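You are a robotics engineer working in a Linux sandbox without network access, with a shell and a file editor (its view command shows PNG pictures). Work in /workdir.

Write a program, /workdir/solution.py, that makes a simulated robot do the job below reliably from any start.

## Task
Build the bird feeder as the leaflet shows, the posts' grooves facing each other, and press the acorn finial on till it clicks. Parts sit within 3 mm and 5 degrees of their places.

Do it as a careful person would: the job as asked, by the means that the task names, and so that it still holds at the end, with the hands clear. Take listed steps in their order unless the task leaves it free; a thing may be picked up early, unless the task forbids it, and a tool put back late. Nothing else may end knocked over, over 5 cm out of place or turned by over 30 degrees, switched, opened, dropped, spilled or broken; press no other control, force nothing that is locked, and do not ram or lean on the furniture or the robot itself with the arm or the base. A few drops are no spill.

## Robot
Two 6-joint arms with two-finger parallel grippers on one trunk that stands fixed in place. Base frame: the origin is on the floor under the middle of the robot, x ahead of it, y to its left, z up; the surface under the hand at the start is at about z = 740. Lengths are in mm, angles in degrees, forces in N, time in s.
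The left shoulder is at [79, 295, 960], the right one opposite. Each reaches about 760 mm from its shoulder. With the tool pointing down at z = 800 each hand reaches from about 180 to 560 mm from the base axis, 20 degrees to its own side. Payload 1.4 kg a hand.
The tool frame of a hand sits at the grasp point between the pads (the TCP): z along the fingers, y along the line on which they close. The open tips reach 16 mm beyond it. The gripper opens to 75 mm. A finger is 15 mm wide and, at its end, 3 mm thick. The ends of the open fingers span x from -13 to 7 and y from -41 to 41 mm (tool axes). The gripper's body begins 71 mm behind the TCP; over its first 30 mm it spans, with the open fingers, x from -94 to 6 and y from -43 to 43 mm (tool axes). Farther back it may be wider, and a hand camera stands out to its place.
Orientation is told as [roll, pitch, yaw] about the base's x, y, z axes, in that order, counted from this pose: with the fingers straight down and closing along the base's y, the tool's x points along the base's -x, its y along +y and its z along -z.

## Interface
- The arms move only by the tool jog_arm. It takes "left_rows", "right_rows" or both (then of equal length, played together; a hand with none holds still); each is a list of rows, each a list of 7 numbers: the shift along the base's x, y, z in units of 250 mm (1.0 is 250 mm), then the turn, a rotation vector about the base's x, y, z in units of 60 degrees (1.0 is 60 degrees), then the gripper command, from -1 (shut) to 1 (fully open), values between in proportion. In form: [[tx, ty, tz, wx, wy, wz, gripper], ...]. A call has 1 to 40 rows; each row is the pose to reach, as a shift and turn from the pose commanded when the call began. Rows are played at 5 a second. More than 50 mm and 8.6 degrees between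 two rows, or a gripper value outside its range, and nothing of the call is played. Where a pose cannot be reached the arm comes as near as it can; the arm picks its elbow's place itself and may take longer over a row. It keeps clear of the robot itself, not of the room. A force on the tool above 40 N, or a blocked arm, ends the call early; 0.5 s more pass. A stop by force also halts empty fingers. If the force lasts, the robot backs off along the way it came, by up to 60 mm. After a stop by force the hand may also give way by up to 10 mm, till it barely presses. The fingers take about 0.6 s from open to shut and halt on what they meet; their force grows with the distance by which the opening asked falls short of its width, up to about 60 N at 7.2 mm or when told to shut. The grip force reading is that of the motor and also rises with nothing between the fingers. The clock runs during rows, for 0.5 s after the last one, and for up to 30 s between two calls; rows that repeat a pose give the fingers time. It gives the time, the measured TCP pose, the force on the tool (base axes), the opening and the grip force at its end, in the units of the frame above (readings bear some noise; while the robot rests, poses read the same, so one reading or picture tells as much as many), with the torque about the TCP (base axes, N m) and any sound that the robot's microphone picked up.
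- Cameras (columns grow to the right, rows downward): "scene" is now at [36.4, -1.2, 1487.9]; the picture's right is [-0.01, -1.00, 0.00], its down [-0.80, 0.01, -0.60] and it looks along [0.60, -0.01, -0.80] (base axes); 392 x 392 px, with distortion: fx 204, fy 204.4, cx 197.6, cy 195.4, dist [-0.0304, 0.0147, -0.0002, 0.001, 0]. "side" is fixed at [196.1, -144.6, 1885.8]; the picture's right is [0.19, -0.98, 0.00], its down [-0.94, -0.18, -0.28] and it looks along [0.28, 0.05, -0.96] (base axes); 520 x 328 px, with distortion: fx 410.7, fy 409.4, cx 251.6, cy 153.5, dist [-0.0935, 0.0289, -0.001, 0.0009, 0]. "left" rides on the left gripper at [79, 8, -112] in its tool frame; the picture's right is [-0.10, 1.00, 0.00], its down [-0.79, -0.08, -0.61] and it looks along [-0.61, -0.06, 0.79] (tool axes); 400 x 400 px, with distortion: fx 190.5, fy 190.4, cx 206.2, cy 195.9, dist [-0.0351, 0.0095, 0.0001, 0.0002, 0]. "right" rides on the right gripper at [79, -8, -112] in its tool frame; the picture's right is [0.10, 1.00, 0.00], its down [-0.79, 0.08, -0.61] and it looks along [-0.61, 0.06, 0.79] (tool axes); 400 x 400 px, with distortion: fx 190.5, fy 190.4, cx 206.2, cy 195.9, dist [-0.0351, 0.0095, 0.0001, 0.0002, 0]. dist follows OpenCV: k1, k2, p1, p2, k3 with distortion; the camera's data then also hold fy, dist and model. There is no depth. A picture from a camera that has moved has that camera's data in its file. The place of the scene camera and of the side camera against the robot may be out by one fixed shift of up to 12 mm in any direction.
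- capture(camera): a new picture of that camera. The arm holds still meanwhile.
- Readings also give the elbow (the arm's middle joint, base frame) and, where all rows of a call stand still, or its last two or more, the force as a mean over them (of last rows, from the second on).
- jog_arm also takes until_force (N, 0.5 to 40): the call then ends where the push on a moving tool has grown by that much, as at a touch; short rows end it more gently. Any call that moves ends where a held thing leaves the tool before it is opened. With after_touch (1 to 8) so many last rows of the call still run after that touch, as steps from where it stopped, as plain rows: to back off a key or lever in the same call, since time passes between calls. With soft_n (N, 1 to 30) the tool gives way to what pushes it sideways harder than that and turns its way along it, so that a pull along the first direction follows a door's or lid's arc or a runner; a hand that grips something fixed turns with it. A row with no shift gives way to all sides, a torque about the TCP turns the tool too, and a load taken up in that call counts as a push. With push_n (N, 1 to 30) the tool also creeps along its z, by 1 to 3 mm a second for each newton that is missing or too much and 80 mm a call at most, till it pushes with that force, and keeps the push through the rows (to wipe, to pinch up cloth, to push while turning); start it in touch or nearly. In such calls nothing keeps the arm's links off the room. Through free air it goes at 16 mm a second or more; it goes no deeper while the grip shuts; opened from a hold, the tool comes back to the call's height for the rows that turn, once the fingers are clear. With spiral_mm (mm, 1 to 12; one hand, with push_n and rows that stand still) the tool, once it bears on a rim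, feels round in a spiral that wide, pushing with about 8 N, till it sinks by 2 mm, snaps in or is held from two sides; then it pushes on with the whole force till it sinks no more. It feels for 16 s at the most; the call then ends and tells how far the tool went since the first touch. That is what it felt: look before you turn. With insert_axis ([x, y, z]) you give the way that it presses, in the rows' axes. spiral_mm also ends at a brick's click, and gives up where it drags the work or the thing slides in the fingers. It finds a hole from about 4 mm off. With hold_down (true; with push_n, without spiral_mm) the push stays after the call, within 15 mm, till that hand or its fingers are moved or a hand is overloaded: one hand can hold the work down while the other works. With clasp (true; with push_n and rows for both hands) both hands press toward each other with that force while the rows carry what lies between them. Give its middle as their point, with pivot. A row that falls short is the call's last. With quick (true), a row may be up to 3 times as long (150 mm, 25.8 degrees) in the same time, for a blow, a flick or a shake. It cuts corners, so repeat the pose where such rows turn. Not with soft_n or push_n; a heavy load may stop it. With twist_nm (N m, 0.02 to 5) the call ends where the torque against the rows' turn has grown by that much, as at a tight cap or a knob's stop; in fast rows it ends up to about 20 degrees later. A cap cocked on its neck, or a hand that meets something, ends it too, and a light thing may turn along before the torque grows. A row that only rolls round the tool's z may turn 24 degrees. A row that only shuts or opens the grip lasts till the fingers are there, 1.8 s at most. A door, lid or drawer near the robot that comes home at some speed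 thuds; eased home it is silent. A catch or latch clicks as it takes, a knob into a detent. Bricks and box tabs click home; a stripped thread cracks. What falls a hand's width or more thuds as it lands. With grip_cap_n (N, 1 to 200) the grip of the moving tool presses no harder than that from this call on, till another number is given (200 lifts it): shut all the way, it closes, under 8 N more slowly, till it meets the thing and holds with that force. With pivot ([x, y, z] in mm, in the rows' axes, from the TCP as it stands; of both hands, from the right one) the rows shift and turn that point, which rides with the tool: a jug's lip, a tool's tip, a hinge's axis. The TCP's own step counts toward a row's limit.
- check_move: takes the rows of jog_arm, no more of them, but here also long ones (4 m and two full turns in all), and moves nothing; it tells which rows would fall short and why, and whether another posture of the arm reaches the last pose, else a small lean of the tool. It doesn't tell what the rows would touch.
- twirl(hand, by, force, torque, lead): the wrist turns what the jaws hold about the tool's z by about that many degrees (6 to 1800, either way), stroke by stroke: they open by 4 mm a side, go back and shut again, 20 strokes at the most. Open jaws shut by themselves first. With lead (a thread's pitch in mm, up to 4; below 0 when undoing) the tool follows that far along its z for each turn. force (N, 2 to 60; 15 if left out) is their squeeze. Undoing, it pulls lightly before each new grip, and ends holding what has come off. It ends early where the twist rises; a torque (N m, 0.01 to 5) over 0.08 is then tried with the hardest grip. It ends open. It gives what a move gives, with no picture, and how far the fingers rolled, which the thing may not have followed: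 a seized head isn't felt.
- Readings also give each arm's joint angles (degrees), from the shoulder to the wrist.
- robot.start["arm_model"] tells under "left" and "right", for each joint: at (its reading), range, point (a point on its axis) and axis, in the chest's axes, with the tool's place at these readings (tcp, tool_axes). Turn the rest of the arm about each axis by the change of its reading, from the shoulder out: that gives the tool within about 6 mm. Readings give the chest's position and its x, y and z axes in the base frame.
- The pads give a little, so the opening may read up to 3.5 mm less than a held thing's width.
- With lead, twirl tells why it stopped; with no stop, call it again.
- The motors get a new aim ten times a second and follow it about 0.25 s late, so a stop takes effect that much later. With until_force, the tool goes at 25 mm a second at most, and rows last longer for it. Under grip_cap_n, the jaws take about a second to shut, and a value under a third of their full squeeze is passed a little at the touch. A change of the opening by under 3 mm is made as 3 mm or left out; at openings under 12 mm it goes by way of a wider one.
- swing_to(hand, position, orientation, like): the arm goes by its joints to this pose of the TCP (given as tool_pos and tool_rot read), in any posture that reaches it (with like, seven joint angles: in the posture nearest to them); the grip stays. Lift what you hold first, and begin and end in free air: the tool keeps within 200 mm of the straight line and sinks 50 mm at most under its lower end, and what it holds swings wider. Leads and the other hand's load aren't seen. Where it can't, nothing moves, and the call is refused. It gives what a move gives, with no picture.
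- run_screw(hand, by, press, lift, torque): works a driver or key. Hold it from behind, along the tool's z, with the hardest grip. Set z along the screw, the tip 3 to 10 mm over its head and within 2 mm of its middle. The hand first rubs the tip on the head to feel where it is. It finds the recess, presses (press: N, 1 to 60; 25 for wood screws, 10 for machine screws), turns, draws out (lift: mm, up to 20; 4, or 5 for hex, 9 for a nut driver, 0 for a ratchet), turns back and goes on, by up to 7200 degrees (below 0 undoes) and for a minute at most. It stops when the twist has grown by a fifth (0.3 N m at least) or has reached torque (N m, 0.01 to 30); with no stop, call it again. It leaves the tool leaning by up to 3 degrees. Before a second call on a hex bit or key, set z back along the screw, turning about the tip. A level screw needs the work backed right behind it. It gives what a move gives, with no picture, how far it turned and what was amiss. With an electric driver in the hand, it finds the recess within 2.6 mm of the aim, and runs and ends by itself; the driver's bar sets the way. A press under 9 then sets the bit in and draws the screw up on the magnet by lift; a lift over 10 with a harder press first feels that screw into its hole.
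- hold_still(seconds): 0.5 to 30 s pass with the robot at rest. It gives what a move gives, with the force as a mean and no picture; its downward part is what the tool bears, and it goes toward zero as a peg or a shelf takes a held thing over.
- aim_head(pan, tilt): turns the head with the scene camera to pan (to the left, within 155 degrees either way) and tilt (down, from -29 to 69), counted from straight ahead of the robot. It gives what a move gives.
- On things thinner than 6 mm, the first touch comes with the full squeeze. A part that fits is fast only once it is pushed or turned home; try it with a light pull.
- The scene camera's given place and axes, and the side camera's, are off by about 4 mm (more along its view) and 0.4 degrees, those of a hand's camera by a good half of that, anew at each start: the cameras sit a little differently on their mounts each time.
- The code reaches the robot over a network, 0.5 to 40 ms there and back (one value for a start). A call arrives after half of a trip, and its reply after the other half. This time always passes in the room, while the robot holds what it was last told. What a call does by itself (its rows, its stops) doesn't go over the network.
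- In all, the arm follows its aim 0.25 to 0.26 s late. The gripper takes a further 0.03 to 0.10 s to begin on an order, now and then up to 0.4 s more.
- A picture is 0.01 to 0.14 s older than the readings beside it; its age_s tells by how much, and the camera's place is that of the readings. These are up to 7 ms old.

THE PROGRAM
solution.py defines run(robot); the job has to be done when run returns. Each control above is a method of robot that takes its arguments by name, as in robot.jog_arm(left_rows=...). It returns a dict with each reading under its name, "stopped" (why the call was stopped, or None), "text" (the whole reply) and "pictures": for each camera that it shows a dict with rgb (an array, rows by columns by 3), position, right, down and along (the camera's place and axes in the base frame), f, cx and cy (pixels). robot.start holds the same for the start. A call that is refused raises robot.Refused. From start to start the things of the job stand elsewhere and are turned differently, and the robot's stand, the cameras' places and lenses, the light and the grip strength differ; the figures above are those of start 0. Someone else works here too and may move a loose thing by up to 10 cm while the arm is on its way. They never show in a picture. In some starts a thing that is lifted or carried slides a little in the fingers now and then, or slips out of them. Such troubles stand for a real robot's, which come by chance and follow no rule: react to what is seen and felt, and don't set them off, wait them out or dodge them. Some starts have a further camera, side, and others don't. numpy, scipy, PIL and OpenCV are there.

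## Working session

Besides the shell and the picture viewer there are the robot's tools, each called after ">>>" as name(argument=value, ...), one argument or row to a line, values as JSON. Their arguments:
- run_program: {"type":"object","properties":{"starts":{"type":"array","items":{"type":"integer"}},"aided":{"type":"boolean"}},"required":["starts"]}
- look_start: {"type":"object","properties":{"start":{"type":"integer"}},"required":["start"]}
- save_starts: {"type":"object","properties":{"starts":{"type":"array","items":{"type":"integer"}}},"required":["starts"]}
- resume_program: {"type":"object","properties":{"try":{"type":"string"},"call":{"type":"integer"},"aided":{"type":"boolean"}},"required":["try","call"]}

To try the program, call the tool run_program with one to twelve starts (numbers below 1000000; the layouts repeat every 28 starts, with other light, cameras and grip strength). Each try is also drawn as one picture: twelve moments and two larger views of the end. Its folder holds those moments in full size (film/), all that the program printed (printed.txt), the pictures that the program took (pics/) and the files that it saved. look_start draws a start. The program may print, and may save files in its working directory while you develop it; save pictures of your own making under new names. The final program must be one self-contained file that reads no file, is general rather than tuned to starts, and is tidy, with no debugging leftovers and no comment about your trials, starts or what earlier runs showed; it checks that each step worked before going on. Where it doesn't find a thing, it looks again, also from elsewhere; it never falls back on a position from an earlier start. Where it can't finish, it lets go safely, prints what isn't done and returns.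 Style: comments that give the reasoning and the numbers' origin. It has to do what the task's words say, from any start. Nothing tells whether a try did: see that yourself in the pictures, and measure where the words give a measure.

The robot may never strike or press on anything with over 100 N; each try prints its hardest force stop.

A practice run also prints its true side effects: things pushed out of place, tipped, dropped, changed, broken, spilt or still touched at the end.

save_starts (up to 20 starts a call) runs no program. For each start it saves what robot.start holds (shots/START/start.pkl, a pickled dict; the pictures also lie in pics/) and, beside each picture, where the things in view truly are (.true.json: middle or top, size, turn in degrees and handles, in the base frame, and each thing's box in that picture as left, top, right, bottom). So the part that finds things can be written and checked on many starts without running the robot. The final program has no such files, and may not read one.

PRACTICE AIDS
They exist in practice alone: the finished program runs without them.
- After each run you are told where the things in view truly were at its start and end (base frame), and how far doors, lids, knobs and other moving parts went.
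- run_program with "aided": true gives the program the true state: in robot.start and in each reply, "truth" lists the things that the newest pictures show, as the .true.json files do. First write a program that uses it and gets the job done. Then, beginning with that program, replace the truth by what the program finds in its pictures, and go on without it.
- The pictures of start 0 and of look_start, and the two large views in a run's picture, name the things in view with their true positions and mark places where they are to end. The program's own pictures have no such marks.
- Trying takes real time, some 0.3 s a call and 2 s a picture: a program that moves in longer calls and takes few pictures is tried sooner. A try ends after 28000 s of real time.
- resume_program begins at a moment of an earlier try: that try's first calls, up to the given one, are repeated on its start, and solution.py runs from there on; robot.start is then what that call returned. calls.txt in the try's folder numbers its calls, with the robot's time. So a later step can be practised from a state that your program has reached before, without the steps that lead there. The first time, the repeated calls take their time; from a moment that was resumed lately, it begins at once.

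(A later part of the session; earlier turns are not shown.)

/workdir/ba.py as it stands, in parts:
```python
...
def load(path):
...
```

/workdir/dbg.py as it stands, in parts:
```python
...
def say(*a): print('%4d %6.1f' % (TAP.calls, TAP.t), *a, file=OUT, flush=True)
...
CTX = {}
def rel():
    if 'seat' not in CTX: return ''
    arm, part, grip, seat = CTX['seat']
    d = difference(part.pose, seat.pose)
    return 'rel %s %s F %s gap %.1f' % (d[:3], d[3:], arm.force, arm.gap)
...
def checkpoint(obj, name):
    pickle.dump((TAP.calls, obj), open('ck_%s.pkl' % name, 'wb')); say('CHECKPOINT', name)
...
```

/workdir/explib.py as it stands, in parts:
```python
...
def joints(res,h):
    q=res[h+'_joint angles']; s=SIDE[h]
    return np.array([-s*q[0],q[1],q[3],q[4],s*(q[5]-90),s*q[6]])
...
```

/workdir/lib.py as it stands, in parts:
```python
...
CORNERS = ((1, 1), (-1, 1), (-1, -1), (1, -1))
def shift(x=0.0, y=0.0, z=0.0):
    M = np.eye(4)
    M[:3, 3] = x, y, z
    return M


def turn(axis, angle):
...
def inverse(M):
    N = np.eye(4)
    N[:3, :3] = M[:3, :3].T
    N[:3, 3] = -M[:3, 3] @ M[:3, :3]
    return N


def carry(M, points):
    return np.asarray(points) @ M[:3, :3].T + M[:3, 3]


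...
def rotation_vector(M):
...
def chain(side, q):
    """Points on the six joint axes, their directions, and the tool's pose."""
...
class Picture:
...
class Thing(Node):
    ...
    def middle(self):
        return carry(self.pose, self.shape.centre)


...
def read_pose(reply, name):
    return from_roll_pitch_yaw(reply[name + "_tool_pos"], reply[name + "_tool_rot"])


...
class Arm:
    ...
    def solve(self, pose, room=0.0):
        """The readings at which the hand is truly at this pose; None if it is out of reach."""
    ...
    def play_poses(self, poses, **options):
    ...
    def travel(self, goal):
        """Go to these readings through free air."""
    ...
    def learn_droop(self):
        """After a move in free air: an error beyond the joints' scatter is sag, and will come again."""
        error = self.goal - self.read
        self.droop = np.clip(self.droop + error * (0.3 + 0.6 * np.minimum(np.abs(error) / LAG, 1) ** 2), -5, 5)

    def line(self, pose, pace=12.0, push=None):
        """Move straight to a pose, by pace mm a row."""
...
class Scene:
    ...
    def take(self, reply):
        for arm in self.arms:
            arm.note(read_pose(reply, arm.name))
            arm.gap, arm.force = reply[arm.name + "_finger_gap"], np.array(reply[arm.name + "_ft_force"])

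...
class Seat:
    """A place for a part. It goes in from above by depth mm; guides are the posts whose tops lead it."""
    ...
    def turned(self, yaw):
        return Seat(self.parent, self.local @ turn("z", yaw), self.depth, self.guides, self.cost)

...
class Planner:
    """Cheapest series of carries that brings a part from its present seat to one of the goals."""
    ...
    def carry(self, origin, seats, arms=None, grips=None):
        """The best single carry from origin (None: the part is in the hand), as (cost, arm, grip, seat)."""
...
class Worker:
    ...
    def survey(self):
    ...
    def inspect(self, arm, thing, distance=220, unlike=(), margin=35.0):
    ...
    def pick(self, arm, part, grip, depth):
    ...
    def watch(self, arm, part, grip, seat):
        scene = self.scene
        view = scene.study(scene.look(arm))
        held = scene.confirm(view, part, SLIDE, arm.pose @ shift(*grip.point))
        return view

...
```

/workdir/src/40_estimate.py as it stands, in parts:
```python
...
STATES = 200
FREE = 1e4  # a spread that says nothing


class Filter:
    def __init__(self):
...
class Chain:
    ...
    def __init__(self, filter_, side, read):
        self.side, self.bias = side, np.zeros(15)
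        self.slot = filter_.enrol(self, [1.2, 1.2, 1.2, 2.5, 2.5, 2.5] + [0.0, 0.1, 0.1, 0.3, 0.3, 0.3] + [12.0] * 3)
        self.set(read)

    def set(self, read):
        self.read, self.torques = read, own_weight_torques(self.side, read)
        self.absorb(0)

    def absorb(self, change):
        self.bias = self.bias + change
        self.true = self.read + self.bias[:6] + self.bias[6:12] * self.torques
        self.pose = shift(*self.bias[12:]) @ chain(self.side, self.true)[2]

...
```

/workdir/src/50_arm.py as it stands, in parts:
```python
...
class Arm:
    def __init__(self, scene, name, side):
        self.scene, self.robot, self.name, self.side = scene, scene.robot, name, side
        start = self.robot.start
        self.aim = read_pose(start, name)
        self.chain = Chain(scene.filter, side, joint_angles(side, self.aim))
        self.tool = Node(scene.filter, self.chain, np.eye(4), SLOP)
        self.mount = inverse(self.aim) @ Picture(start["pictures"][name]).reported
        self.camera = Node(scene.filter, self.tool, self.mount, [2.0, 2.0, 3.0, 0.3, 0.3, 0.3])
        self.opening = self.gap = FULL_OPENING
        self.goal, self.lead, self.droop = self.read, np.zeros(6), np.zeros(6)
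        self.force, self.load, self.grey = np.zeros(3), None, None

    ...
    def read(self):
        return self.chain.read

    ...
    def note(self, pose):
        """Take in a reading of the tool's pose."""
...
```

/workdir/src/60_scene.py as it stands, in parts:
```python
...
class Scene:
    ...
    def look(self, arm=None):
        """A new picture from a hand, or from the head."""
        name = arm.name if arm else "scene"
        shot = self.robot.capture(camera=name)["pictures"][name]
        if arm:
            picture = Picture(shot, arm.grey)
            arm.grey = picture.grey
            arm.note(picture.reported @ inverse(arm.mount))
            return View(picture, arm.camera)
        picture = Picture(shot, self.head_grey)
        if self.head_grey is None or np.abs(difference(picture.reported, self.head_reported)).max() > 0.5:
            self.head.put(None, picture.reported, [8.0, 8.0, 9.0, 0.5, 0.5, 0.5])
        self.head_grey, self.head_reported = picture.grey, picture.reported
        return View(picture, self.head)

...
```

```bash
cd /workdir && cat src/70_plan.py src/80_skills.py dbg.py prog.py build.sh show.py ld.py
```

```text
# ---------------------------------------------------------------------------
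# Planning: which hand takes a part how, and by way of which places.
# ---------------------------------------------------------------------------

FINGER_ROOM = 18.0   # the open fingers are this much wider than the part
BACK_OFF = 45.0      # along the fingers, before a grip and after it
HOVER = 24.0         # over the mouth of a seat: clear of the posts' pins, with 10 mm to spare


class Grip:
    """The tool's pose in a part's frame. The point on the part lies depth mm past the TCP."""

    def __init__(self, point, azimuth, tilt, depth, width, cost=0.0):
        self.pose = shift(*point) @ turn("z", azimuth) @ turn("y", -tilt) @ TOOL_DOWN @ shift(z=-depth)
        self.point, self.width, self.cost = np.array([0.0, 0.0, depth]), width, cost
        self.opening = min(width + FINGER_ROOM, FULL_OPENING)


def low_grip(x, y, azimuth, tilt, width):
    """A grip on a low part, with the fingertips (4 mm past the point, 7 to the side) 2.5 mm over its underside."""
    return Grip((x, y, 2.5 + 4 * math.cos(tilt * RAD) + 7 * abs(math.sin(tilt * RAD))), azimuth, tilt, 12, width)


@functools.lru_cache(maxsize=None)
def grips_for(kind):
    square_on, all_round, tilts = range(0, 360, 90), range(0, 360, 20), range(-20, 76, 5)
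    if kind == "post":
        grips = [Grip((0, 0, 94), a, t, 4, 24) for a in square_on for t in tilts]
        grips += [Grip((0, 0, 80), a, t, 7, 24, 1.0) for a in square_on for t in range(50, 111, 10)]
    elif kind in ("wall", "pane"):
        grips = [Grip((x * math.cos(a * RAD), 0, PANEL_HIGH - 12), a, t, 5, 4, abs(x) / 40)
                 for a in (0, 180) for t in tilts for x in (0, -18, 18)]
    elif kind == "frame":
        grips = [low_grip(*carry(turn("z", a), (x, y, 0))[:2], a, t, 25)
                 for a in square_on for y in (50.5, -50.5) for x in (0,) for t in tilts]
    elif kind == "roof":
        grips = [Grip((0, 0, 58), a, t, depth, 38, (depth - 6) / 10) for a in square_on for t in tilts for depth in (6, 9)]
    elif kind == "acorn":
        grips = [Grip((0, 0, 21), a, t, 9, 24) for a in (0, 180) for t in range(50, 106, 5)]
    else:
        grips = [low_grip(0, 0, a, t, 2 * SHAPES[kind].corners[:, 0].max()) for a in all_round for t in range(-10, 51, 10)]
    part = Cluster([(SHAPES[kind], np.eye(4))])
    return [grip for grip in grips if part.gap(bare_hand(round(grip.width + 4)), grip.pose, 2.0) > 0.9]


class Seat:
    """A place for a part. It goes in from above by depth mm; guides are the posts whose tops lead it."""

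    def __init__(self, parent, local, depth, guides=(), cost=0.0):
        self.parent, self.local, self.depth, self.guides, self.cost = parent, local, depth, guides, cost

    def turned(self, yaw):
        return Seat(self.parent, self.local @ turn("z", yaw), self.depth, self.guides, self.cost)

    @property
    def pose(self):
        pose = self.local if self.parent is None else self.parent.pose @ self.local
        if not self.guides:
            return pose
        tops = carry(inverse(pose), [carry(post.pose, (0, 0, TENON + POST_BODY)) for post in self.guides])[:, :2]
        meant = (tops / SOCKET).round() * SOCKET
        angle = (meant[:, 0] * tops[:, 1] - meant[:, 1] * tops[:, 0]).sum() / (meant ** 2).sum() / RAD
        return pose @ shift(*(tops - meant).mean(0)) @ turn("z", angle)


class Planner:
    """Cheapest series of carries that brings a part from its present seat to one of the goals."""

    def __init__(self, scene, part, shunned=()):
        self.scene, self.part, self.shunned = scene, part, shunned
        self.obstacles = Cluster([(thing.shape, thing.pose) for thing in scene.things
                                  if thing.found and thing is not part], MAST)
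        self.reaches, self.rooms = {}, {}

    def reach(self, arm, grip, seat):
        """Cost of the postures at one end of a carry, with their readings; None if any is out of reach."""
        key = arm, grip, seat
        if key not in self.reaches:
            pose = seat.pose @ grip.pose
            self.reaches[key], reads = None, []
            for way in (pose, shift(z=seat.depth + HOVER) @ pose, pose @ shift(z=-BACK_OFF)):
                reads.append(arm.solve(way, 2.5))
                if reads[-1] is None:
                    return None
            room = min(joint_room(read) for read in reads)
            lean = angle_between(pose[:3, 2], -UP)
            self.reaches[key] = 12 / (room + 3) + (lean / 60) ** 2 + (reads[0][4] / 70) ** 2, reads
        return self.reaches[key]

    def room(self, arm, grip, seat):
        """Cost of the clearance there; inf if the hand would touch something."""
        key = arm, grip, seat
        if key not in self.rooms:
            hand, reads = bare_hand(round(grip.opening)), self.reach(arm, grip, seat)[1]
            gap = arm.clearance(reads[0], hand, self.obstacles, 2.0)
            body = bare_hand(None)
            gaps = [arm.clearance(read, body, self.obstacles, 20.0) for read in (*reads, (reads[0] + reads[2]) / 2)]
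            gaps += [arm.clearance(reads[2], hand, self.obstacles, 8.0) * 2.5]
            self.rooms[key] = math.inf if gap < 1.6 or min(gaps) < 5 else 10 / min(gaps) - 0.5
        return self.rooms[key]

    def carry(self, origin, seats, arms=None, grips=None):
        """The best single carry from origin (None: the part is in the hand), as (cost, arm, grip, seat)."""
        choices = []
        for arm, grip in itertools.product(arms or self.scene.arms, grips or grips_for(self.part.kind)):
            start = self.reach(arm, grip, origin) if origin else (0.0,)
            for seat in seats if start else ():
                end = self.reach(arm, grip, seat)
                if end:
                    cost = start[0] + end[0] + grip.cost + seat.cost + 1.5 * list(self.shunned).count((arm, grip))
                    choices.append((cost, arm, grip, seat))
        best = math.inf, None, None, None
        for cost, arm, grip, seat in sorted(choices, key=lambda choice: choice[0]):
            if cost > best[0]:
                break
            cost += self.room(arm, grip, origin) if origin else 0.0
            if cost < best[0]:
                cost += self.room(arm, grip, seat)
                if cost < best[0]:
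                    best = cost, arm, grip, seat
        return best

    def journey(self, origin, goals, stops, penalty=4.0):
        """Cost and list of carries, with up to two stops on the way; each stop costs the penalty."""
        direct = self.carry(origin, goals)
        best = direct[0], [direct]
        if best[0] < penalty + 2:
            return best
        firsts = [leg for leg in (self.carry(origin, [stop]) for stop in stops) if leg[1]]
        for first in sorted(firsts, key=lambda leg: leg[0]):
            if first[0] + penalty + 1 < best[0]:
                last = self.carry(first[3], goals)
                if first[0] + penalty + last[0] < best[0]:
                    best = first[0] + penalty + last[0], [first, last]
        if best[0] == math.inf:
            lasts = [(stop, leg) for stop, leg in ((stop, self.carry(stop, goals)) for stop in stops) if leg[1]]
            for first, (stop, last) in itertools.product(firsts, lasts):
                if first[0] + last[0] + 2 * penalty < best[0]:
                    middle = self.carry(first[3], [stop])
                    if first[0] + middle[0] + last[0] + 2 * penalty < best[0]:
                        best = first[0] + middle[0] + last[0] + 2 * penalty, [first, middle, last]
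        return best


# ---------------------------------------------------------------------------
# Skills: survey the table, pick a part up, seat it, let it go.
# ---------------------------------------------------------------------------

SLIDE = (2.5, 0.2, 2.5, 0.4, 4.0, 0.4)   # how a part may have slid between the pads, in the tool's axes


class Worker:
    def __init__(self, robot):
        self.robot, self.scene = robot, Scene(robot)

    def other(self, arm):
        return self.scene.arms[arm is self.scene.left]

    def park(self, arm):
        """Beside the table, where the arm hides nothing from the head."""
        read = joint_angles(arm.side, shift(200, 510 * arm.side, 990) @ turn("z", 55 * arm.side) @ TOOL_DOWN)
        if np.abs(read - arm.read).max() > 6:
            arm.travel(read)

    def survey(self):
        scene = self.scene
        for arm in scene.arms:
            self.park(arm)
        view = scene.look()
        for thing in scene.loose:
            scene.find(view, thing)
        # Large things first and from high up: the hands are not yet where they seem to be.
        for arm, things in ((scene.right, (scene.frame, scene.base)), (scene.left, (scene.panel_rack, scene.base))):
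            for thing in things:
                self.inspect(arm, thing, 330, margin=60)
            self.park(arm)

    def inspect(self, arm, thing, distance=220, unlike=(), margin=35.0):
        scene = self.scene
        group = [thing, *scene.riders(thing)]
        read = scene.vantage(arm, thing.middle, distance, carry(thing.pose, thing.shape.corners), unlike, group, margin)
        if read is None:
            return None
        arm.travel(read)
        return scene.study(scene.look(arm))

    def pick(self, arm, part, grip, depth):
        scene = self.scene
        arm.opening = grip.opening
        arm.travel(arm.solve(part.pose @ grip.pose @ shift(z=-BACK_OFF)))
        for back in (18, 0):
            view = scene.study(scene.look(arm))
            if not scene.confirm(view, part, ON_TABLE * 6, shift(*part.middle)):
                raise Trouble(f"the {part.kind} is not where it was")
            arm.line(part.pose @ grip.pose @ shift(z=-back))
            arm.settle(part.pose @ grip.pose @ shift(z=-back), grip.point, (1.2, 1.2, 1.0))
        arm.set_opening(0)
        if abs(arm.gap + 1.5 - grip.width) > 3.5:
            raise Trouble(f"the fingers missed the {part.kind}")
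        pads = arm.pose @ shift(*grip.point)
        arm.load = part
        part.hang_on(arm.tool)
        part.loosen((0.4, 2.0, 0.4, 2.0, 0.7, 2.0), pads)
        part.pin(arm.tool, arm.pose @ inverse(grip.pose), (FREE, 0.3, FREE, 0.6, FREE, 0.6), pads)
        arm.line(shift(z=depth + HOVER) @ arm.pose, 8)

    def watch(self, arm, part, grip, seat):
        scene = self.scene
        view = scene.study(scene.look(arm))
        held = scene.confirm(view, part, SLIDE, arm.pose @ shift(*grip.point))
        return view

    def seat(self, arm, part, grip, seat):
        def tool(height):
            return shift(z=height) @ seat.pose @ inverse(part.local)

        def height():
            return carry(inverse(seat.pose), part.pose[:3, 3])[2]

        arm.travel(arm.solve(tool(seat.depth + HOVER)))
        self.watch(arm, part, grip, seat)
        for attempt in range(8):
            foot = part.local[:3, 3]
            arm.line(tool(seat.depth + 4))
            if attempt % 3 == 0:
                arm.settle(tool(seat.depth + 4), foot, (1.5, 1.5, 0.8))
                self.watch(arm, part, grip, seat)
            arm.settle(tool(seat.depth + 3), foot, (0.6, 1.5, 0.5))
            arm.line(tool(seat.depth - 5), 3)
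            if height() < seat.depth - 3:
                break
        else:
            raise Trouble(f"the {part.kind} does not go in")
        arm.line(tool(0), 6, (-5 * UP, part.pose[:3, 3]))
        self.watch(arm, part, grip, seat)
        arm.line(arm.pose)
        arm.set_opening(grip.opening)
        arm.load = None
        part.put(seat.parent, seat.local, PLAY[part.kind])
        arm.line(arm.pose @ shift(z=-BACK_OFF))
        view = self.scene.study(self.scene.look(arm))
        self.scene.confirm(view, part, (2, 2, 5, 3, 3, 3))


# ===== practice harness (never in the final program) =====
import pickle, time, sys, traceback
np.set_printoptions(precision=1, suppress=True, linewidth=200)
LOG = []
class Tap:
    def __init__(s, robot):
        s.robot, s.start, s.Refused, s.calls, s.t, s.npic, s.last = robot, robot.start, robot.Refused, 0, 0.0, 0, robot.start
    def __getattr__(s, name):
        if name.startswith('__') or name == 'robot': raise AttributeError(name)
        def call(**k):
            r = getattr(s.robot, name)(**k); s.calls += 1; s.npic += name == 'capture'
            if 't' in r: s.t = r['t']; s.last = r
            LOG.append((name, k, r))
            notes = [x for x in r['text'].split('\n') if any(w in x.lower() for w in ('sound', 'click', 'thud', 'reach', 'slid', 'left the', 'heard', 'spiral'))]
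            if r.get('stopped') or notes: say('   !!', r.get('stopped'), notes)
            return r
        return call
    def __getstate__(s): return {}
TAP = None
OUT = open('log.txt', 'w')
def say(*a): print('%4d %6.1f' % (TAP.calls, TAP.t), *a, file=OUT, flush=True)
def wrap(cls, name, before=None, after=None):
    f = getattr(cls, name)
    def g(*a, **k):
        if before: before(*a, **k)
        r = f(*a, **k)
        if after: after(r, *a, **k)
        return r
    setattr(cls, name, g)
CTX = {}
def rel():
    if 'seat' not in CTX: return ''
    arm, part, grip, seat = CTX['seat']
    d = difference(part.pose, seat.pose)
    return 'rel %s %s F %s gap %.1f' % (d[:3], d[3:], arm.force, arm.gap)
wrap(Arm, 'line', after=lambda r, arm, pose, *a, **k: say('  line', arm.name[0], 'miss', arm.miss(pose, (0, 0, 0))[:3], rel(), '' if r else 'STOPPED'))
wrap(Arm, 'travel', after=lambda r, arm, goal: say(' travel', arm.name[0], arm.pose[:3, 3], 'q', arm.read, 'err', goal - arm.read, 'droop', arm.droop))
wrap(Arm, 'set_opening', after=lambda r, arm, o, **k: say('  grip', o, 'gap', arm.gap, rel()))
SHOTS = []
def _shot(view, sc):
    pts = []
    for t in sc.things:
        if t.found and sc.size_in(view, t) > 9:
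            o = Outline(view.picture, view.camera.pose, [(t.shape, t.pose)], *sc.blockers(view.camera, [t]), spacing=4)
            if o.length: pts.append((o.pixels.astype(np.float32), t in view.seen))
    return pts
def _study(r, sc, view, *a, **k):
    say('  pic %d' % view.n, ' '.join('%s:%d/%.2f/%.0f' % (t.kind[:5], s.length, s.edge_share, s.surprise) for t, s in view.seen.items() if s.length > 150 or t.parent is not None and isinstance(t.parent, Node) and not isinstance(t.parent, Thing)), rel())
    SHOTS[view.n][2] = _shot(view, sc)
wrap(Scene, 'study', after=_study)
def _look(view, sc, arm=None):
    view.n = len(SHOTS); SHOTS.append([TAP.calls, list(LOG[-1][2]['pictures'].items())[0], []])
wrap(Scene, 'look', after=_look)
def _confirm(r, sc, view, thing, *a, **k):
    s = view.seen.get(thing)
    d = ''
    if 'seat' in CTX: d = 'doubt %s' % CTX['seat'][1].doubt(CTX['seat'][3].parent, shift(*CTX['seat'][1].pose[:3, 3])).round(2).tolist()
    say('  confirm', thing.kind, r, '%d/%.2f/%.2f/%.0f' % (s.length, s.edge_share, s.colour_share, s.surprise) if s else '', rel(), d)
    SHOTS[view.n][2] = _shot(view, sc)
wrap(Scene, 'confirm', after=_confirm)
wrap(Scene, 'find', after=lambda r, sc, view, t, *a, **k: (say('  find', t.kind, r, '%.2f' % t.merit, t.middle, '%.0f' % heading(t.pose)), SHOTS[view.n].__setitem__(2, _shot(view, sc))))
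wrap(Worker, 'pick', before=lambda w, arm, part, grip, *a, **k: say('PICK', part.kind, arm.name, 'tilt %.0f' % angle_between(grip.pose[:3, 2], -UP), part.middle))
wrap(Worker, 'seat', before=lambda w, *a, **k: (CTX.__setitem__('seat', a[:4]), say('SEAT', a[1].kind, a[3].pose[:3, 3])), after=lambda *a, **k: CTX.clear())
import types
_m = types.ModuleType('solmod'); sys.modules['solmod'] = _m
for _k, _v in list(globals().items()):
    if isinstance(_v, type) and _v.__module__ == __name__: _v.__module__ = 'solmod'; setattr(_m, _k, _v)
def checkpoint(obj, name):
    pickle.dump((TAP.calls, obj), open('ck_%s.pkl' % name, 'wb')); say('CHECKPOINT', name)
def restore(path):
    calls, w = pickle.load(open(path, 'rb')); TAP.calls = calls
    w.robot = w.scene.robot = TAP
    for a in w.scene.arms: a.robot = TAP
    return w
def run(robot):
    global TAP
    TAP = Tap(robot); t0 = time.time(); c0 = time.process_time()
    try: practice(TAP)
    except Exception: traceback.print_exc(file=OUT); print(traceback.format_exc()[-400:])
    finally:
        print('calls', TAP.calls, 'pics', TAP.npic, 'sim %.0f real %.0f cpu %.0f' % (TAP.t, time.time() - t0, time.process_time() - c0)); OUT.flush()
        pickle.dump(SHOTS, open('shots.pkl', 'wb'))
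        pickle.dump([(n, k, {a: b for a, b in r.items() if a != 'pictures'}) for n, k, r in LOG], open('calls.pkl', 'wb'))
def practice(robot):
    w = restore('/workdir/runs/009_start0/ck_survey.pkl'); sc = w.scene; arm = sc.left; rng = np.random.default_rng(1)
    q0 = arm.solve(shift(440, -20, 850) @ turn('z', -60) @ turn('y', -30) @ TOOL_DOWN)
    arm.travel(q0); sc.study(sc.look(arm)); rec = []
    for k in range(48):
        q = q0 + rng.normal(0, .6, 6)
        if k < 24: cmds = [q + LAG * np.sign(q - arm.read)] * 2
        else:
            n = 8
            cmds = [q + LAG * a * (-1) ** i for i, a in enumerate(np.linspace(3.0, 1.0, n))] + [q, q]
        arm.play(cmds); r0 = arm.read.copy()
        v = sc.look(arm); rec.append((q, r0, arm.read.copy(), LOG[-1][2]['pictures']['left']))
    pickle.dump((w, rec), open('rec.pkl', 'wb'))
#!/bin/bash
# build.sh [extra.py ...] : joins src/*.py (and practice extras) into solution.py ; lib.py is the importable copy
cd /workdir; cat src/*.py > lib.py; cat lib.py "$@" > solution.py
"""show.py RUN n n n ... [-s scale] [-b x0,y0,x1,y1] [-r]: sheet of the program's pictures with the fitted edges"""
import sys,pickle,glob,cv2,numpy as np
from sheet import sheet
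a=sys.argv[1:]; run=glob.glob('runs/%s*'%a.pop(0))[0]; s=1.5; box=(60,20,340,260); raw=False; cols=None
def opt(f):
    if f in a: i=a.index(f); v=a[i+1]; del a[i:i+2]; return v
s=float(opt('-s') or s); b=opt('-b'); box=tuple(map(int,b.split(','))) if b else box; cols=opt('-c')
if '-r' in a: a.remove('-r'); raw=True
S=pickle.load(open(run+'/shots.pkl','rb')); ims=[]
ns=[n for x in a for n in (range(int(x.split('-')[0]),int(x.split('-')[1])+1) if '-' in x else [int(x)])]
for n in ns:
    if n>=len(S): break
    call,(cam,p),pts=S[n]
    im=cv2.resize(np.ascontiguousarray(p['rgb'][...,::-1]),None,fx=s,fy=s,interpolation=cv2.INTER_CUBIC)
    for P,seen in ([] if raw else pts):
        for q in ((P+.5)*s-.5).round().astype(int): cv2.circle(im,tuple(q),0 if s<2.5 else 1,(0,255,255) if seen else (255,0,255),-1)
    bx=box if cam!='scene' or b else (60,70,340,310)
    im=im[int(bx[1]*s):int(bx[3]*s),int(bx[0]*s):int(bx[2]*s)]
    if cam!='scene': im=np.ascontiguousarray(im[::-1,::-1])
    cv2.putText(im,'%d %s c%d'%(n,cam[0],call),(3,14),0,0.5,(0,255,0),1); ims.append(im)
sheet(ims,int(cols or max(1,min(len(ims),1700//ims[0].shape[1]))))
import sys,pickle,lib
sys.modules['solmod']=lib
class Tap: pass
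lib.Tap=Tap
from lib import *
np.set_printoptions(precision=2,suppress=True,linewidth=190)
```

View /workdir/start0/pics/000_scene.png

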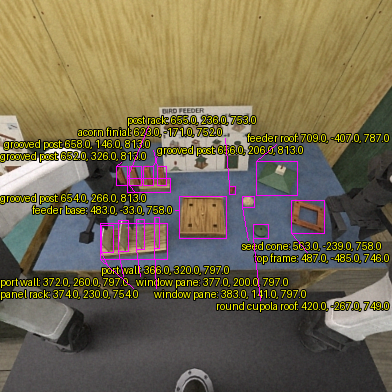

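```bash
cd /workdir && cat > an9.py <<'E'
from ld import *
import glob
for run in ('009_start0','010_start0'):
    run=glob.glob('runs/'+run[:3]+'*')[0]
    C=pickle.load(open(run+'/calls.pkl','rb')); S=pickle.load(open(run+'/shots.pkl','rb'))
    pics=iter(S); last=None;n=0
    for name,k,r in C:
        if name=='capture':
            call,(cam,p),_=next(pics)
            if cam=='scene' or last is None: continue
            M=inverse(read_pose(last,cam))@Picture(p).reported
            n+=1
            if n<16: print(run,call,cam,M[:3,3],rotation_vector(M), last[cam+'_tool_rot'], list(r.keys()))
        else: last=r
st=pickle.load(open('shots/0/start.pkl','rb'))
for cam in ('left','right'):
    M=inverse(read_pose(st,cam))@Picture(st['pictures'][cam]).reported;print(cam,M[:3,3],rotation_vector(M)); print({k:v for k,v in st['pictures'][cam].items() if k!='rgb'})
w=pickle.load(open('runs/009_start0/ck_survey.pkl','rb'))[1]
for a in w.scene.arms: print(a.mount[:3,3],rotation_vector(a.mount))
print(C[3][2]['text']); print(C[2][2]['text'])
E
python3 an9.py
```

```text
runs/009_start0 5 right [  79.91   -8.76 -112.93] [-30.58 -27.75  81.05] [0.9, -29.0, -0.2] ['stopped', 'text', 'taken']
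runs/009_start0 7 right [  80.49   -7.25 -112.74] [-30.51 -27.76  81.09] [2.2, -28.8, 78.6] ['stopped', 'text', 'taken']
runs/009_start0 10 left [  78.79    6.48 -110.15] [-28.47 -31.43  91.73] [0.7, -30.4, -40.4] ['stopped', 'text', 'taken']
runs/009_start0 12 left [  78.22    6.88 -110.42] [-28.41 -31.41  91.74] [-2.3, -24.8, -57.4] ['stopped', 'text', 'taken']
runs/009_start0 15 right [  79.91   -8.87 -112.54] [-30.56 -27.72  81.06] [-0.3, -17.0, 1.9] ['stopped', 'text', 'taken']
runs/009_start0 18 right [  79.63   -8.76 -112.75] [-30.54 -27.75  81.04] [0.1, -17.8, 2.0] ['stopped', 'text', 'taken']
runs/009_start0 27 right [  80.29   -8.41 -112.94] [-30.54 -27.71  81.12] [0.8, -16.9, 38.1] ['stopped', 'text', 'taken']
runs/009_start0 29 right [  80.68   -8.18 -113.12] [-30.6  -27.73  81.07] [1.6, -16.7, 37.3] ['stopped', 'text', 'taken']
runs/009_start0 47 right [  80.24   -8.37 -112.74] [-30.56 -27.7   81.03] [1.5, -16.9, 37.7] ['stopped', 'text', 'taken']
runs/009_start0 51 right [  80.32   -8.14 -112.74] [-30.53 -27.79  81.06] [1.6, -17.3, 37.5] ['stopped', 'text', 'taken']
runs/009_start0 54 left [  79.68    5.76 -110.87] [-28.43 -31.42  91.72] [0.9, -26.8, 1.0] ['stopped', 'text', 'taken']
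runs/009_start0 56 left [  79.49    6.93 -109.9 ] [-28.46 -31.37  91.75] [-10.1, -57.0, -50.2] ['stopped', 'text', 'taken']
runs/009_start0 58 left [  80.22    5.77 -111.13] [-28.43 -31.42  91.75] [1.0, -42.5, 3.0] ['stopped', 'text', 'taken']
runs/009_start0 61 left [  80.07    5.7  -111.21] [-28.38 -31.44  91.75] [1.8, -41.6, 3.3] ['stopped', 'text', 'taken']
runs/009_start0 71 left [  78.7     8.04 -109.86] [-28.53 -31.35  91.75] [-4.2, -41.4, -87.4] ['stopped', 'text', 'taken']
runs/010_start0 15 left [  78.42    7.28 -110.03] [-28.48 -31.41  91.75] [-0.9, -26.1, -58.0] ['stopped', 'text', 'taken']
runs/010_start0 17 left [  78.37    7.03 -110.22] [-28.48 -31.38  91.8 ] [-0.6, -26.5, -57.0] ['stopped', 'text', 'taken']
runs/010_start0 19 left [  78.06    7.03 -110.24] [-28.44 -31.46  91.75] [-1.4, -25.7, -57.3] ['stopped', 'text', 'taken']
runs/010_start0 21 left [  78.55    7.17 -109.94] [-28.52 -31.4   91.74] [-0.5, -26.3, -58.5] ['stopped', 'text', 'taken']
runs/010_start0 23 left [  78.12    6.9  -109.85] [-28.5  -31.47  91.77] [-0.4, -26.6, -57.6] ['stopped', 'text', 'taken']
runs/010_start0 25 left [  78.29    7.1  -109.84] [-28.53 -31.42  91.81] [-0.8, -27.3, -59.4] ['stopped', 'text', 'taken']
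runs/010_start0 27 left [  78.28    7.18 -110.14] [-28.49 -31.45  91.72] [-0.7, -25.8, -55.9] ['stopped', 'text', 'taken']
runs/010_start0 29 left [  78.06    7.25 -110.  ] [-28.47 -31.37  91.78] [-1.4, -26.8, -58.5] ['stopped', 'text', 'taken']
runs/010_start0 31 left [  78.06    7.15 -109.95] [-28.43 -31.38  91.73] [-0.4, -26.8, -58.2] ['stopped', 'text', 'taken']
runs/010_start0 33 left [  78.32    6.92 -110.14] [-28.44 -31.43  91.77] [-0.5, -26.0, -57.5] ['stopped', 'text', 'taken']
runs/010_start0 35 left [  78.02    7.31 -110.27] [-28.49 -31.44  91.75] [-1.5, -26.0, -57.5] ['stopped', 'text', 'taken']
runs/010_start0 37 left [  78.17    7.08 -109.93] [-28.46 -31.39  91.71] [-0.1, -27.5, -58.2] ['stopped', 'text', 'taken']
runs/010_start0 39 left [  78.38    6.96 -110.04] [-28.53 -31.42  91.77] [0.2, -26.8, -58.0] ['stopped', 'text', 'taken']
runs/010_start0 41 left [  78.19    6.88 -110.11] [-28.51 -31.39  91.79] [-1.2, -24.9, -59.0] ['stopped', 'text', 'taken']
runs/010_start0 43 left [  78.16    7.32 -110.36] [-28.48 -31.46  91.77] [-1.7, -25.9, -58.3] ['stopped', 'text', 'taken']
left [  78.97    5.72 -110.69] [-28.43 -31.38  91.73]
{'position': array([ 246. ,  228.2, 1075.2]), 'right': array([0.1 , 0.99, 0.01]), 'down': array([ 0.79, -0.08,  0.6 ]), 'along': array([ 0.6 , -0.05, -0.8 ]), 'f': 190.5, 'cx': 206.2, 'cy': 195.9, 'fy': 190.4, 'dist': array([-0.04,  0.01,  0.  ,  0.  ,  0.  ]), 'model': 'radial', 'age_s': 0.041}
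right [  79.96   -8.7  -112.58] [-30.57 -27.73  81.06]
{'position': array([ 204.9, -442.7, 1075.3]), 'right': array([-0.09,  1.  , -0.01]), 'down': array([0.79, 0.08, 0.61]), 'along': array([ 0.61,  0.05, -0.79]), 'f': 190.5, 'cx': 206.2, 'cy': 195.9, 'fy': 190.4, 'dist': array([-0.04,  0.01,  0.  ,  0.  ,  0.  ]), 'model': 'radial', 'age_s': 0.042}
[  78.97    5.72 -110.69] [-28.43 -31.38  91.73]
[  79.96   -8.7  -112.58] [-30.57 -27.73  81.06]
taken
t: 43.9
left_tool_pos: [446.4, -18.0, 841.1]
left_tool_rot: [-0.6, -26.5, -57.0]
left_ft_force: [1.0, -0.9, -0.7]
left_torque: [0.01, 0.02, 0.0]
left_finger_gap: 75.0
left_grip_force: 0.0
left_joint angles: [38.0, 42.1, 0.0, 80.0, 32.9, 81.1, -17.2]
left_elbow: [215.0, 178.9, 1155.8]
right_tool_pos: [197.0, -509.0, 992.0]
right_tool_rot: [-0.1, -0.7, -55.2]
right_ft_force: [-0.3, 0.2, 0.2]
right_torque: [-0.02, -0.05, 0.01]
right_finger_gap: 75.0
right_grip_force: 0.0
right_joint angles: [-56.5, 4.0, 0.0, 97.6, 77.7, 90.0, -1.3]
right_elbow: [80.9, -332.1, 1222.9]
left joints allow a turn about the tool's z of: [100.0, -140.0]
chest position: [0.1, 0.1, 959.9]
chest axes: [[1.0, 0.0, 0.0], [0.0, 1.0, 0.0], [0.0, 0.0, 1.0]]
head pan, tilt: [-0.8, 52.8]
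```

```bash
cd /workdir && cat > an9.py <<'E'
from ld import *
import glob
run='runs/009_start0'
C=pickle.load(open(run+'/calls.pkl','rb')); S=pickle.load(open(run+'/shots.pkl','rb'))
pics=iter(S); last=None; D={'left':[], 'right':[]}
for name,k,r in C:
    if name=='capture':
        call,(cam,p),_=next(pics)
        if cam=='scene' or last is None: continue
        D[cam].append((read_pose(last,cam),Picture(p).reported))
    else: last=r
for cam in D:
    A=np.vstack([np.hstack([T[:3,:3],np.eye(3)]) for T,P in D[cam]]); b=np.concatenate([P[:3,3]-T[:3,3] for T,P in D[cam]])
    x=np.linalg.lstsq(A,b,rcond=None)[0]; print(cam,x,(A@x-b).std(),len(D[cam]))
w=pickle.load(open('runs/009_start0/ck_cone.pkl','rb'))[1]
for a in w.scene.arms: print(a.name,a.camera.local[:3,3],rotation_vector(a.camera.local), a.chain.bias)
M={'left':[], 'right':[]}
for i in range(28):
    st=pickle.load(open('shots/%d/start.pkl'%i,'rb'))
    for cam in M:
        m=inverse(read_pose(st,cam))@Picture(st['pictures'][cam]).reported; M[cam].append([*m[:3,3],*rotation_vector(m)])
for cam in M: print(cam,np.mean(M[cam],0),np.std(M[cam],0))
print(st['text'][:3000])
E
python3 an9.py
```

```text
left [  79.34    7.83 -112.08    0.17   -2.05   -1.28] 0.10724382840076065 10
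right [  79.14   -7.69 -112.86   -0.59   -1.14   -0.4 ] 0.15142891329655478 8
left [  79.57    6.16 -111.66] [-28.73 -31.41  91.74] [ -0.14  -0.75  -0.8   -2.38  -1.23  -1.2    0.     0.07  -0.03  -0.02  -0.05   0.   -11.72  10.96  -4.59]
right [  80.93   -8.05 -112.47] [-30.68 -27.72  81.16] [-0.39 -0.21 -0.69 -1.76 -0.28  0.62  0.    0.01  0.04  0.11 -0.04  0.   -8.64  8.63 -1.87]
left [  79.27    6.87 -110.89  -28.43  -31.36   91.77] [1.16 1.37 0.21 0.07 0.05 0.05]
right [  79.68   -8.23 -112.47  -30.55  -27.72   81.1 ] [0.79 0.77 0.39 0.07 0.05 0.05]
t: 0.0
left_tool_pos: [258.2, 467.3, 963.6]
left_tool_rot: [0.5, 0.3, 0.1]
left_ft_force: [-0.2, 0.1, 0.3]
left_torque: [-0.02, -0.03, 0.02]
left_finger_gap: 75.0
left_grip_force: 0.0
left_joint angles: [-34.3, 5.0, 0.0, 103.2, 71.8, 90.6, -34.2]
left_elbow: [96.1, 323.9, 1223.0]
right_tool_pos: [305.0, -135.9, 964.9]
right_tool_rot: [0.7, -0.4, 0.0]
right_ft_force: [0.1, -0.7, -0.4]
right_torque: [0.03, -0.02, 0.02]
right_finger_gap: 75.0
right_grip_force: 0.1
right_joint angles: [29.4, 12.6, 0.0, 93.9, 72.8, 89.6, 29.4]
right_elbow: [127.2, -262.0, 1217.8]
chest position: [0.3, -0.1, 960.2]
chest axes: [[1.0, -0.0002, 0.0], [0.0002, 1.0, 0.0], [0.0, 0.0, 1.0]]
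head pan, tilt: [-13.5, 55.7]
```

```bash
cd /workdir && python3 - <<'E'
import re
p='src/50_arm.py'; s=open(p).read()
s=s.replace("""        self.mount = inverse(self.aim) @ Picture(start["pictures"][name]).reported
""","""        self.mount = inverse(self.aim) @ Picture(start["pictures"][name]).reported
        self.mount[:3, 3] = 79.3, 7.8 * side, -112.2
""")
open(p,'w').write(s)
p='src/60_scene.py'; s=open(p).read()
s=s.replace("""            arm.note(picture.reported @ inverse(arm.mount))
""","")
open(p,'w').write(s)
p='src/40_estimate.py'; s=open(p).read()
s=s.replace("""        self.side, self.bias = side, np.zeros(15)
""","""        self.side, self.bias, self.read, self.slack = side, np.zeros(15), read, np.zeros(6)
""").replace("""        self.read, self.torques = read, own""","""        self.slack = np.clip(self.slack + self.read - read, -BACKLASH, BACKLASH)
        self.read, self.torques = read, own""").replace("self.true = self.read + self.bias[:6]","self.true = self.read + self.slack + self.bias[:6]")
s=s.replace("FREE = 1e4  # a spread that says nothing\n","""FREE = 1e4  # a spread that says nothing
# Degrees by which a link trails its motor; the arm's weight takes up the play of the other joints.
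BACKLASH = np.array([0.13, 0.0, 0.0, 0.0, 0.06, 0.03])
""")
open(p,'w').write(s)
E
git log --oneline 2>/dev/null | head -3; cat t_plan.py; ls runs; grep -n "" runs/009_start0/log.txt | sed -n 1,12p | cut -c1-200; cat runs/009_start0/solution.py 2>/dev/null | tail -25; ls runs/009_start0
```

```text
from t_scene import *
import models0
def truth_scene(i):
    st=pickle.load(open(f'shots/{i}/start.pkl','rb')); sc=Scene(Fake(st)); v=sc.look(); T=truth(i)
    sc.find(v,sc.leaflet,(850,0),200)
    if not sc.leaflet.found: sc.leaflet.put(None,shift(880,0,740),np.zeros(6)); sc.leaflet.found=True
    for th in sc.loose[1:]:
        tr=[t for t in T if NAMES[t['name']]==th.kind]
        if tr:
            t=tr[0]; c=t['centre']
            th.put(None,shift(c[0],c[1],740)@turn('z',t['yaw'])@(LYING_ACORN if th.kind=='acorn' else np.eye(4)),np.zeros(6))
        else:
            ps=np.array([t['centre'] for t in T if t['name']=='grooved post'])
            if not sc.find(v,th): print('no rack')
            if heading(th.pose)>0: th.local=th.local@turn('z',180)
    for t in sc.things[1:]: t.found=True
    return sc
def show(legs): return '+'.join('%s%d'%(a.name[0],angle_between(g.pose[:3,2],-UP)) if a else '-' for c,a,g,s in legs)
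if __name__=='__main__':
  for i in map(int,sys.argv[1:]):
    sc=truth_scene(i); t0=time.time(); out=[]; base=sc.base
    def do(part,goals,stops=(),depth=0):
        c,legs=Planner(sc,part).journey(Seat(None,part.pose,depth),goals,stops)
        out.append('%s %.0f %s'%(part.kind[:2],c,show(legs)))
        seat=legs[-1][3] or goals[0]; part.put(None,seat.pose,np.zeros(6))
    def all_(seat,step): return [seat.turned(a) for a in range(0,360,step)]
    do(sc.cone,all_(Seat(base,shift(z=24),12),20))
    socks=[Seat(base,shift(50*a,50*b,8)@turn('z',180+90*k),16) for k,(a,b) in enumerate(CORNERS)]
    free=sorted(socks,key=lambda s:-np.hypot(*(s.pose[:2,3]-(60,200))))
    for p in sorted(sc.posts,key=lambda p:p.middle[1]):
        do(p,[free[0]],[t for s in free for t in all_(s,90)],16); free.pop(0)
    for p,k in zip(sc.panels,(0,2,1,3)): do(p,all_(Seat(base,turn('z',90*k)@shift(0,50,24),100),180),(),20)
    do(sc.frame,all_(Seat(base,shift(z=124),11),90))
    do(sc.roof,all_(Seat(base,shift(z=128),8),90))
    do(sc.cupola,all_(Seat(base,shift(z=194),28),20))
    do(sc.acorn,all_(Seat(base,shift(z=212),10),15))
    print(i,sc.leaflet.pose[:2,3].round(),' | '.join(out),flush=True)
003_start9
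004_start0
005_start26
006_start0
007_start0
008_start0
009_start0
010_start0
1:   1    3.4  travel l [199.3 507.3 989.6] q [55.9  4.9 97.4 78.   0.1 -1. ] err [ 0.3  0.4 -0.6 -0.  -0.1 -0.2] droop [ 0.2  0.2 -0.5 -0.  -0.  -0.1]
2:   2    6.1  travel r [ 199.2 -508.9  991.2] q [-56.    4.5  97.3  77.7  -0.2   1.2] err [-0.1  0.7 -0.5  0.2  0.2 -0.1] droop [-0.1  0.7 -0.4  0.1  0.1 -0. ]
3:   3    6.1   find leaflet True 0.69 [855.8 -48.7 872.5] 0
4:   3    6.1   find base True 1.12 [481.1 -24.9 758. ] -2
5:   3    6.1   find panel rack True 0.90 [375.4 239.5 754. ] -85
6:   3    6.1   find post rack True 0.82 [654.  242.2 753. ] 92
7:   3    6.1   find roof True 1.21 [ 703.2 -398.   787. ] 59
8:   3    6.1   find frame True 0.98 [ 483.7 -475.3  746. ] 67
9:   3    6.1   find cupola True 1.22 [ 417.  -258.4  749. ] 0
10:   3    6.1   find cone True 0.87 [ 558.2 -230.2  758. ] -0
11:   3    6.1   find acorn True 0.88 [ 618.7 -163.   751.5] -23
12:   4   14.1  travel r [ 376.3 -466.6  916.4] q [-31.7   6.4 114.   34.8  15.4  28.3] err [ 0.1 -1.3  0.6 -0.6 -0.3 -0.3] droop [ 0.  -0.5  0.1 -0.4 -0.2 -0.3]
def run(robot):
    global TAP
    TAP = Tap(robot); t0 = time.time(); c0 = time.process_time()
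    try: practice(TAP)
    except Exception: traceback.print_exc(file=OUT); print(traceback.format_exc()[-400:])
    finally:
        print('calls', TAP.calls, 'pics', TAP.npic, 'sim %.0f real %.0f cpu %.0f' % (TAP.t, time.time() - t0, time.process_time() - c0)); OUT.flush()
        pickle.dump(SHOTS, open('shots.pkl', 'wb'))
        pickle.dump([(n, k, {a: b for a, b in r.items() if a != 'pictures'}) for n, k, r in LOG], open('calls.pkl', 'wb'))
def practice(robot):
    w = Worker(robot); sc = w.scene; base = sc.base
    w.survey(); checkpoint(w, 'survey')
    def all_(seat, step): return [seat.turned(a) for a in range(0, 360, step)]
    def do(part, goals, stops=(), depth=0):
        c, legs = Planner(sc, part).journey(Seat(None, part.pose, depth), goals, stops)
        for _, arm, grip, seat in legs:
            w.park(w.other(arm)); w.pick(arm, part, grip, depth); w.seat(arm, part, grip, seat); depth = seat.depth
    do(sc.cone, all_(Seat(base, shift(z=24), 12), 20)); checkpoint(w, 'cone')
    w.park(sc.right)
    v = w.inspect(sc.left, sc.post_rack); w.inspect(sc.left, sc.post_rack, unlike=[sc.left.pose[:3, :3] @ SIGHT_LINE])
    say([(p.grooves, round(heading(p.pose))) for p in sc.posts])
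    socks = [Seat(base, shift(50 * a, 50 * b, 8) @ turn('z', 180 + 90 * k), 16) for k, (a, b) in enumerate(CORNERS)]
    free = sorted(socks, key=lambda s: -np.hypot(*(s.pose[:2, 3] - (60, 200))))
    for p in sorted(sc.posts, key=lambda p: p.middle[1])[:2]:
        do(p, [free[0]], [t for s in free for t in all_(s, 90)], 16); free.pop(0)
calls.pkl
calls.txt
ck_cone.pkl
ck_survey.pkl
film
film.png
log.txt
pics
printed.txt
shots.pkl
solution.py
```

```bash
cd /workdir && cat > prog.py <<'E'
def practice(robot):
    w = Worker(robot); sc = w.scene; base = sc.base
    w.survey()
    w.inspect(sc.left, sc.post_rack)
    socks = [Seat(base, shift(50 * a, 50 * b, 8) @ turn('z', 180 + 90 * k), 16) for k, (a, b) in enumerate(CORNERS)]
    part = sorted(sc.posts, key=lambda p: p.middle[1])[0]
    c, arm, grip, seat = Planner(sc, part).carry(Seat(None, part.pose, 16), [s.turned(a) for s in socks for a in range(0, 360, 90)])
    w.pick(arm, part, grip, 16); CTX['seat'] = arm, part, grip, seat
    def tool(height, off=(0, 0)): return shift(*off, height) @ seat.pose @ inverse(part.local)
    arm.travel(arm.solve(tool(40))); w.watch(arm, part, grip, seat)
    checkpoint((w, arm, part, grip, seat), 'held')
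    rng = np.random.default_rng(0)
    for k in range(6):
        off = rng.normal(0, 1.0, 2) * (k > 1)
        arm.line(tool(21)); w.watch(arm, part, grip, seat)
        arm.line(tool(19, off))
        r = robot.jog_arm(**{arm.name + '_rows': [[0, 0, 0, 0, 0, 0, -1]] * 3}, push_n=8, spiral_mm=5, insert_axis=[0, 0, -1])
        sc.take(r); say('SPIRAL', off, rel(), [l for l in r['text'].split('\n') if ': [' not in l])
        arm.aim = read_pose(r, arm.name); arm.lead = np.zeros(6); d = arm.droop.copy(); arm.droop = np.zeros(6)
        w.watch(arm, part, grip, seat)
        arm.play_poses([arm.aim] * 2); say('still', rel())
        arm.line(tool(30), 6); say('err', arm.goal - arm.read, 'old droop', d); arm.learn_droop(); arm.line(tool(30), 6); arm.learn_droop(); w.watch(arm, part, grip, seat)
E
./build.sh dbg.py prog.py
```

```text
(no output)
```

>>> run_program(
  starts=[0],
)

```text
start 0: the program ran to its end; ended at 218 s after 80 calls; force stops 0; side effects: feeder post3 is still touched; picture: runs/011_start0/film.png
truly, at the start (base frame, mm): feeder base middle [483.0, -33.0, 758.0], turned -1.0 degrees; seed cone middle [563.0, -239.0, 758.0], turned -150.0 degrees; grooved post middle [652.0, 326.0, 813.0], turned -88.0 degrees; grooved post middle [654.0, 266.0, 813.0], turned -88.0 degrees; grooved post middle [656.0, 206.0, 813.0], turned -88.0 degrees; grooved post middle [658.0, 146.0, 813.0], turned -88.0 degrees; port wall middle [366.0, 320.0, 797.0], turned 5.0 degrees; window pane middle [377.0, 200.0, 797.0], turned 5.0 degrees; port wall middle [372.0, 260.0, 797.0], turned 5.0 degrees; window pane middle [383.0, 141.0, 797.0], turned 5.0 degrees; top frame middle [487.0, -485.0, 746.0], turned -113.0 degrees; feeder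 roof middle [709.0, -407.0, 787.0], turned 60.0 degrees; round cupola roof middle [420.0, -267.0, 749.0], turned -95.0 degrees; acorn finial middle [623.0, -171.0, 752.0], turned -22.0 degrees; panel rack middle [374.0, 230.0, 754.0], turned -85.0 degrees; post rack middle [655.0, 236.0, 753.0], turned -88.0 degrees
truly, at the end (base frame, mm): feeder base middle [466.0, -26.0, 759.0], turned -1.0 degrees; seed cone middle [563.0, -239.0, 758.0], turned -150.0 degrees; grooved post middle [651.0, 326.0, 813.0], turned -88.0 degrees; grooved post middle [653.0, 266.0, 813.0], turned -88.0 degrees; grooved post middle [655.0, 206.0, 813.0], turned -88.0 degrees; grooved post middle [521.0, 22.0, 813.0], turned -91.0 degrees; port wall middle [366.0, 320.0, 797.0], turned 5.0 degrees; window pane middle [377.0, 200.0, 797.0], turned 5.0 degrees; port wall middle [372.0, 260.0, 797.0], turned 5.0 degrees; window pane middle [383.0, 141.0, 797.0], turned 5.0 degrees; top frame middle [487.0, -485.0, 746.0], turned -113.0 degrees; feeder roof middle [709.0, -407.0, 787.0], turned 60.0 degrees; round cupola roof middle [420.0, -267.0, 749.0], turned -95.0 degrees; acorn finial middle [623.0, -171.0, 752.0], turned -22.0 degrees; post rack middle [654.0, 236.0, 753.0], turned -88.0 degrees; panel rack middle [374.0, 230.0, 754.0], turned -85.0 degrees
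calls 80 pics 27 sim 218 real 302 cpu 14
```

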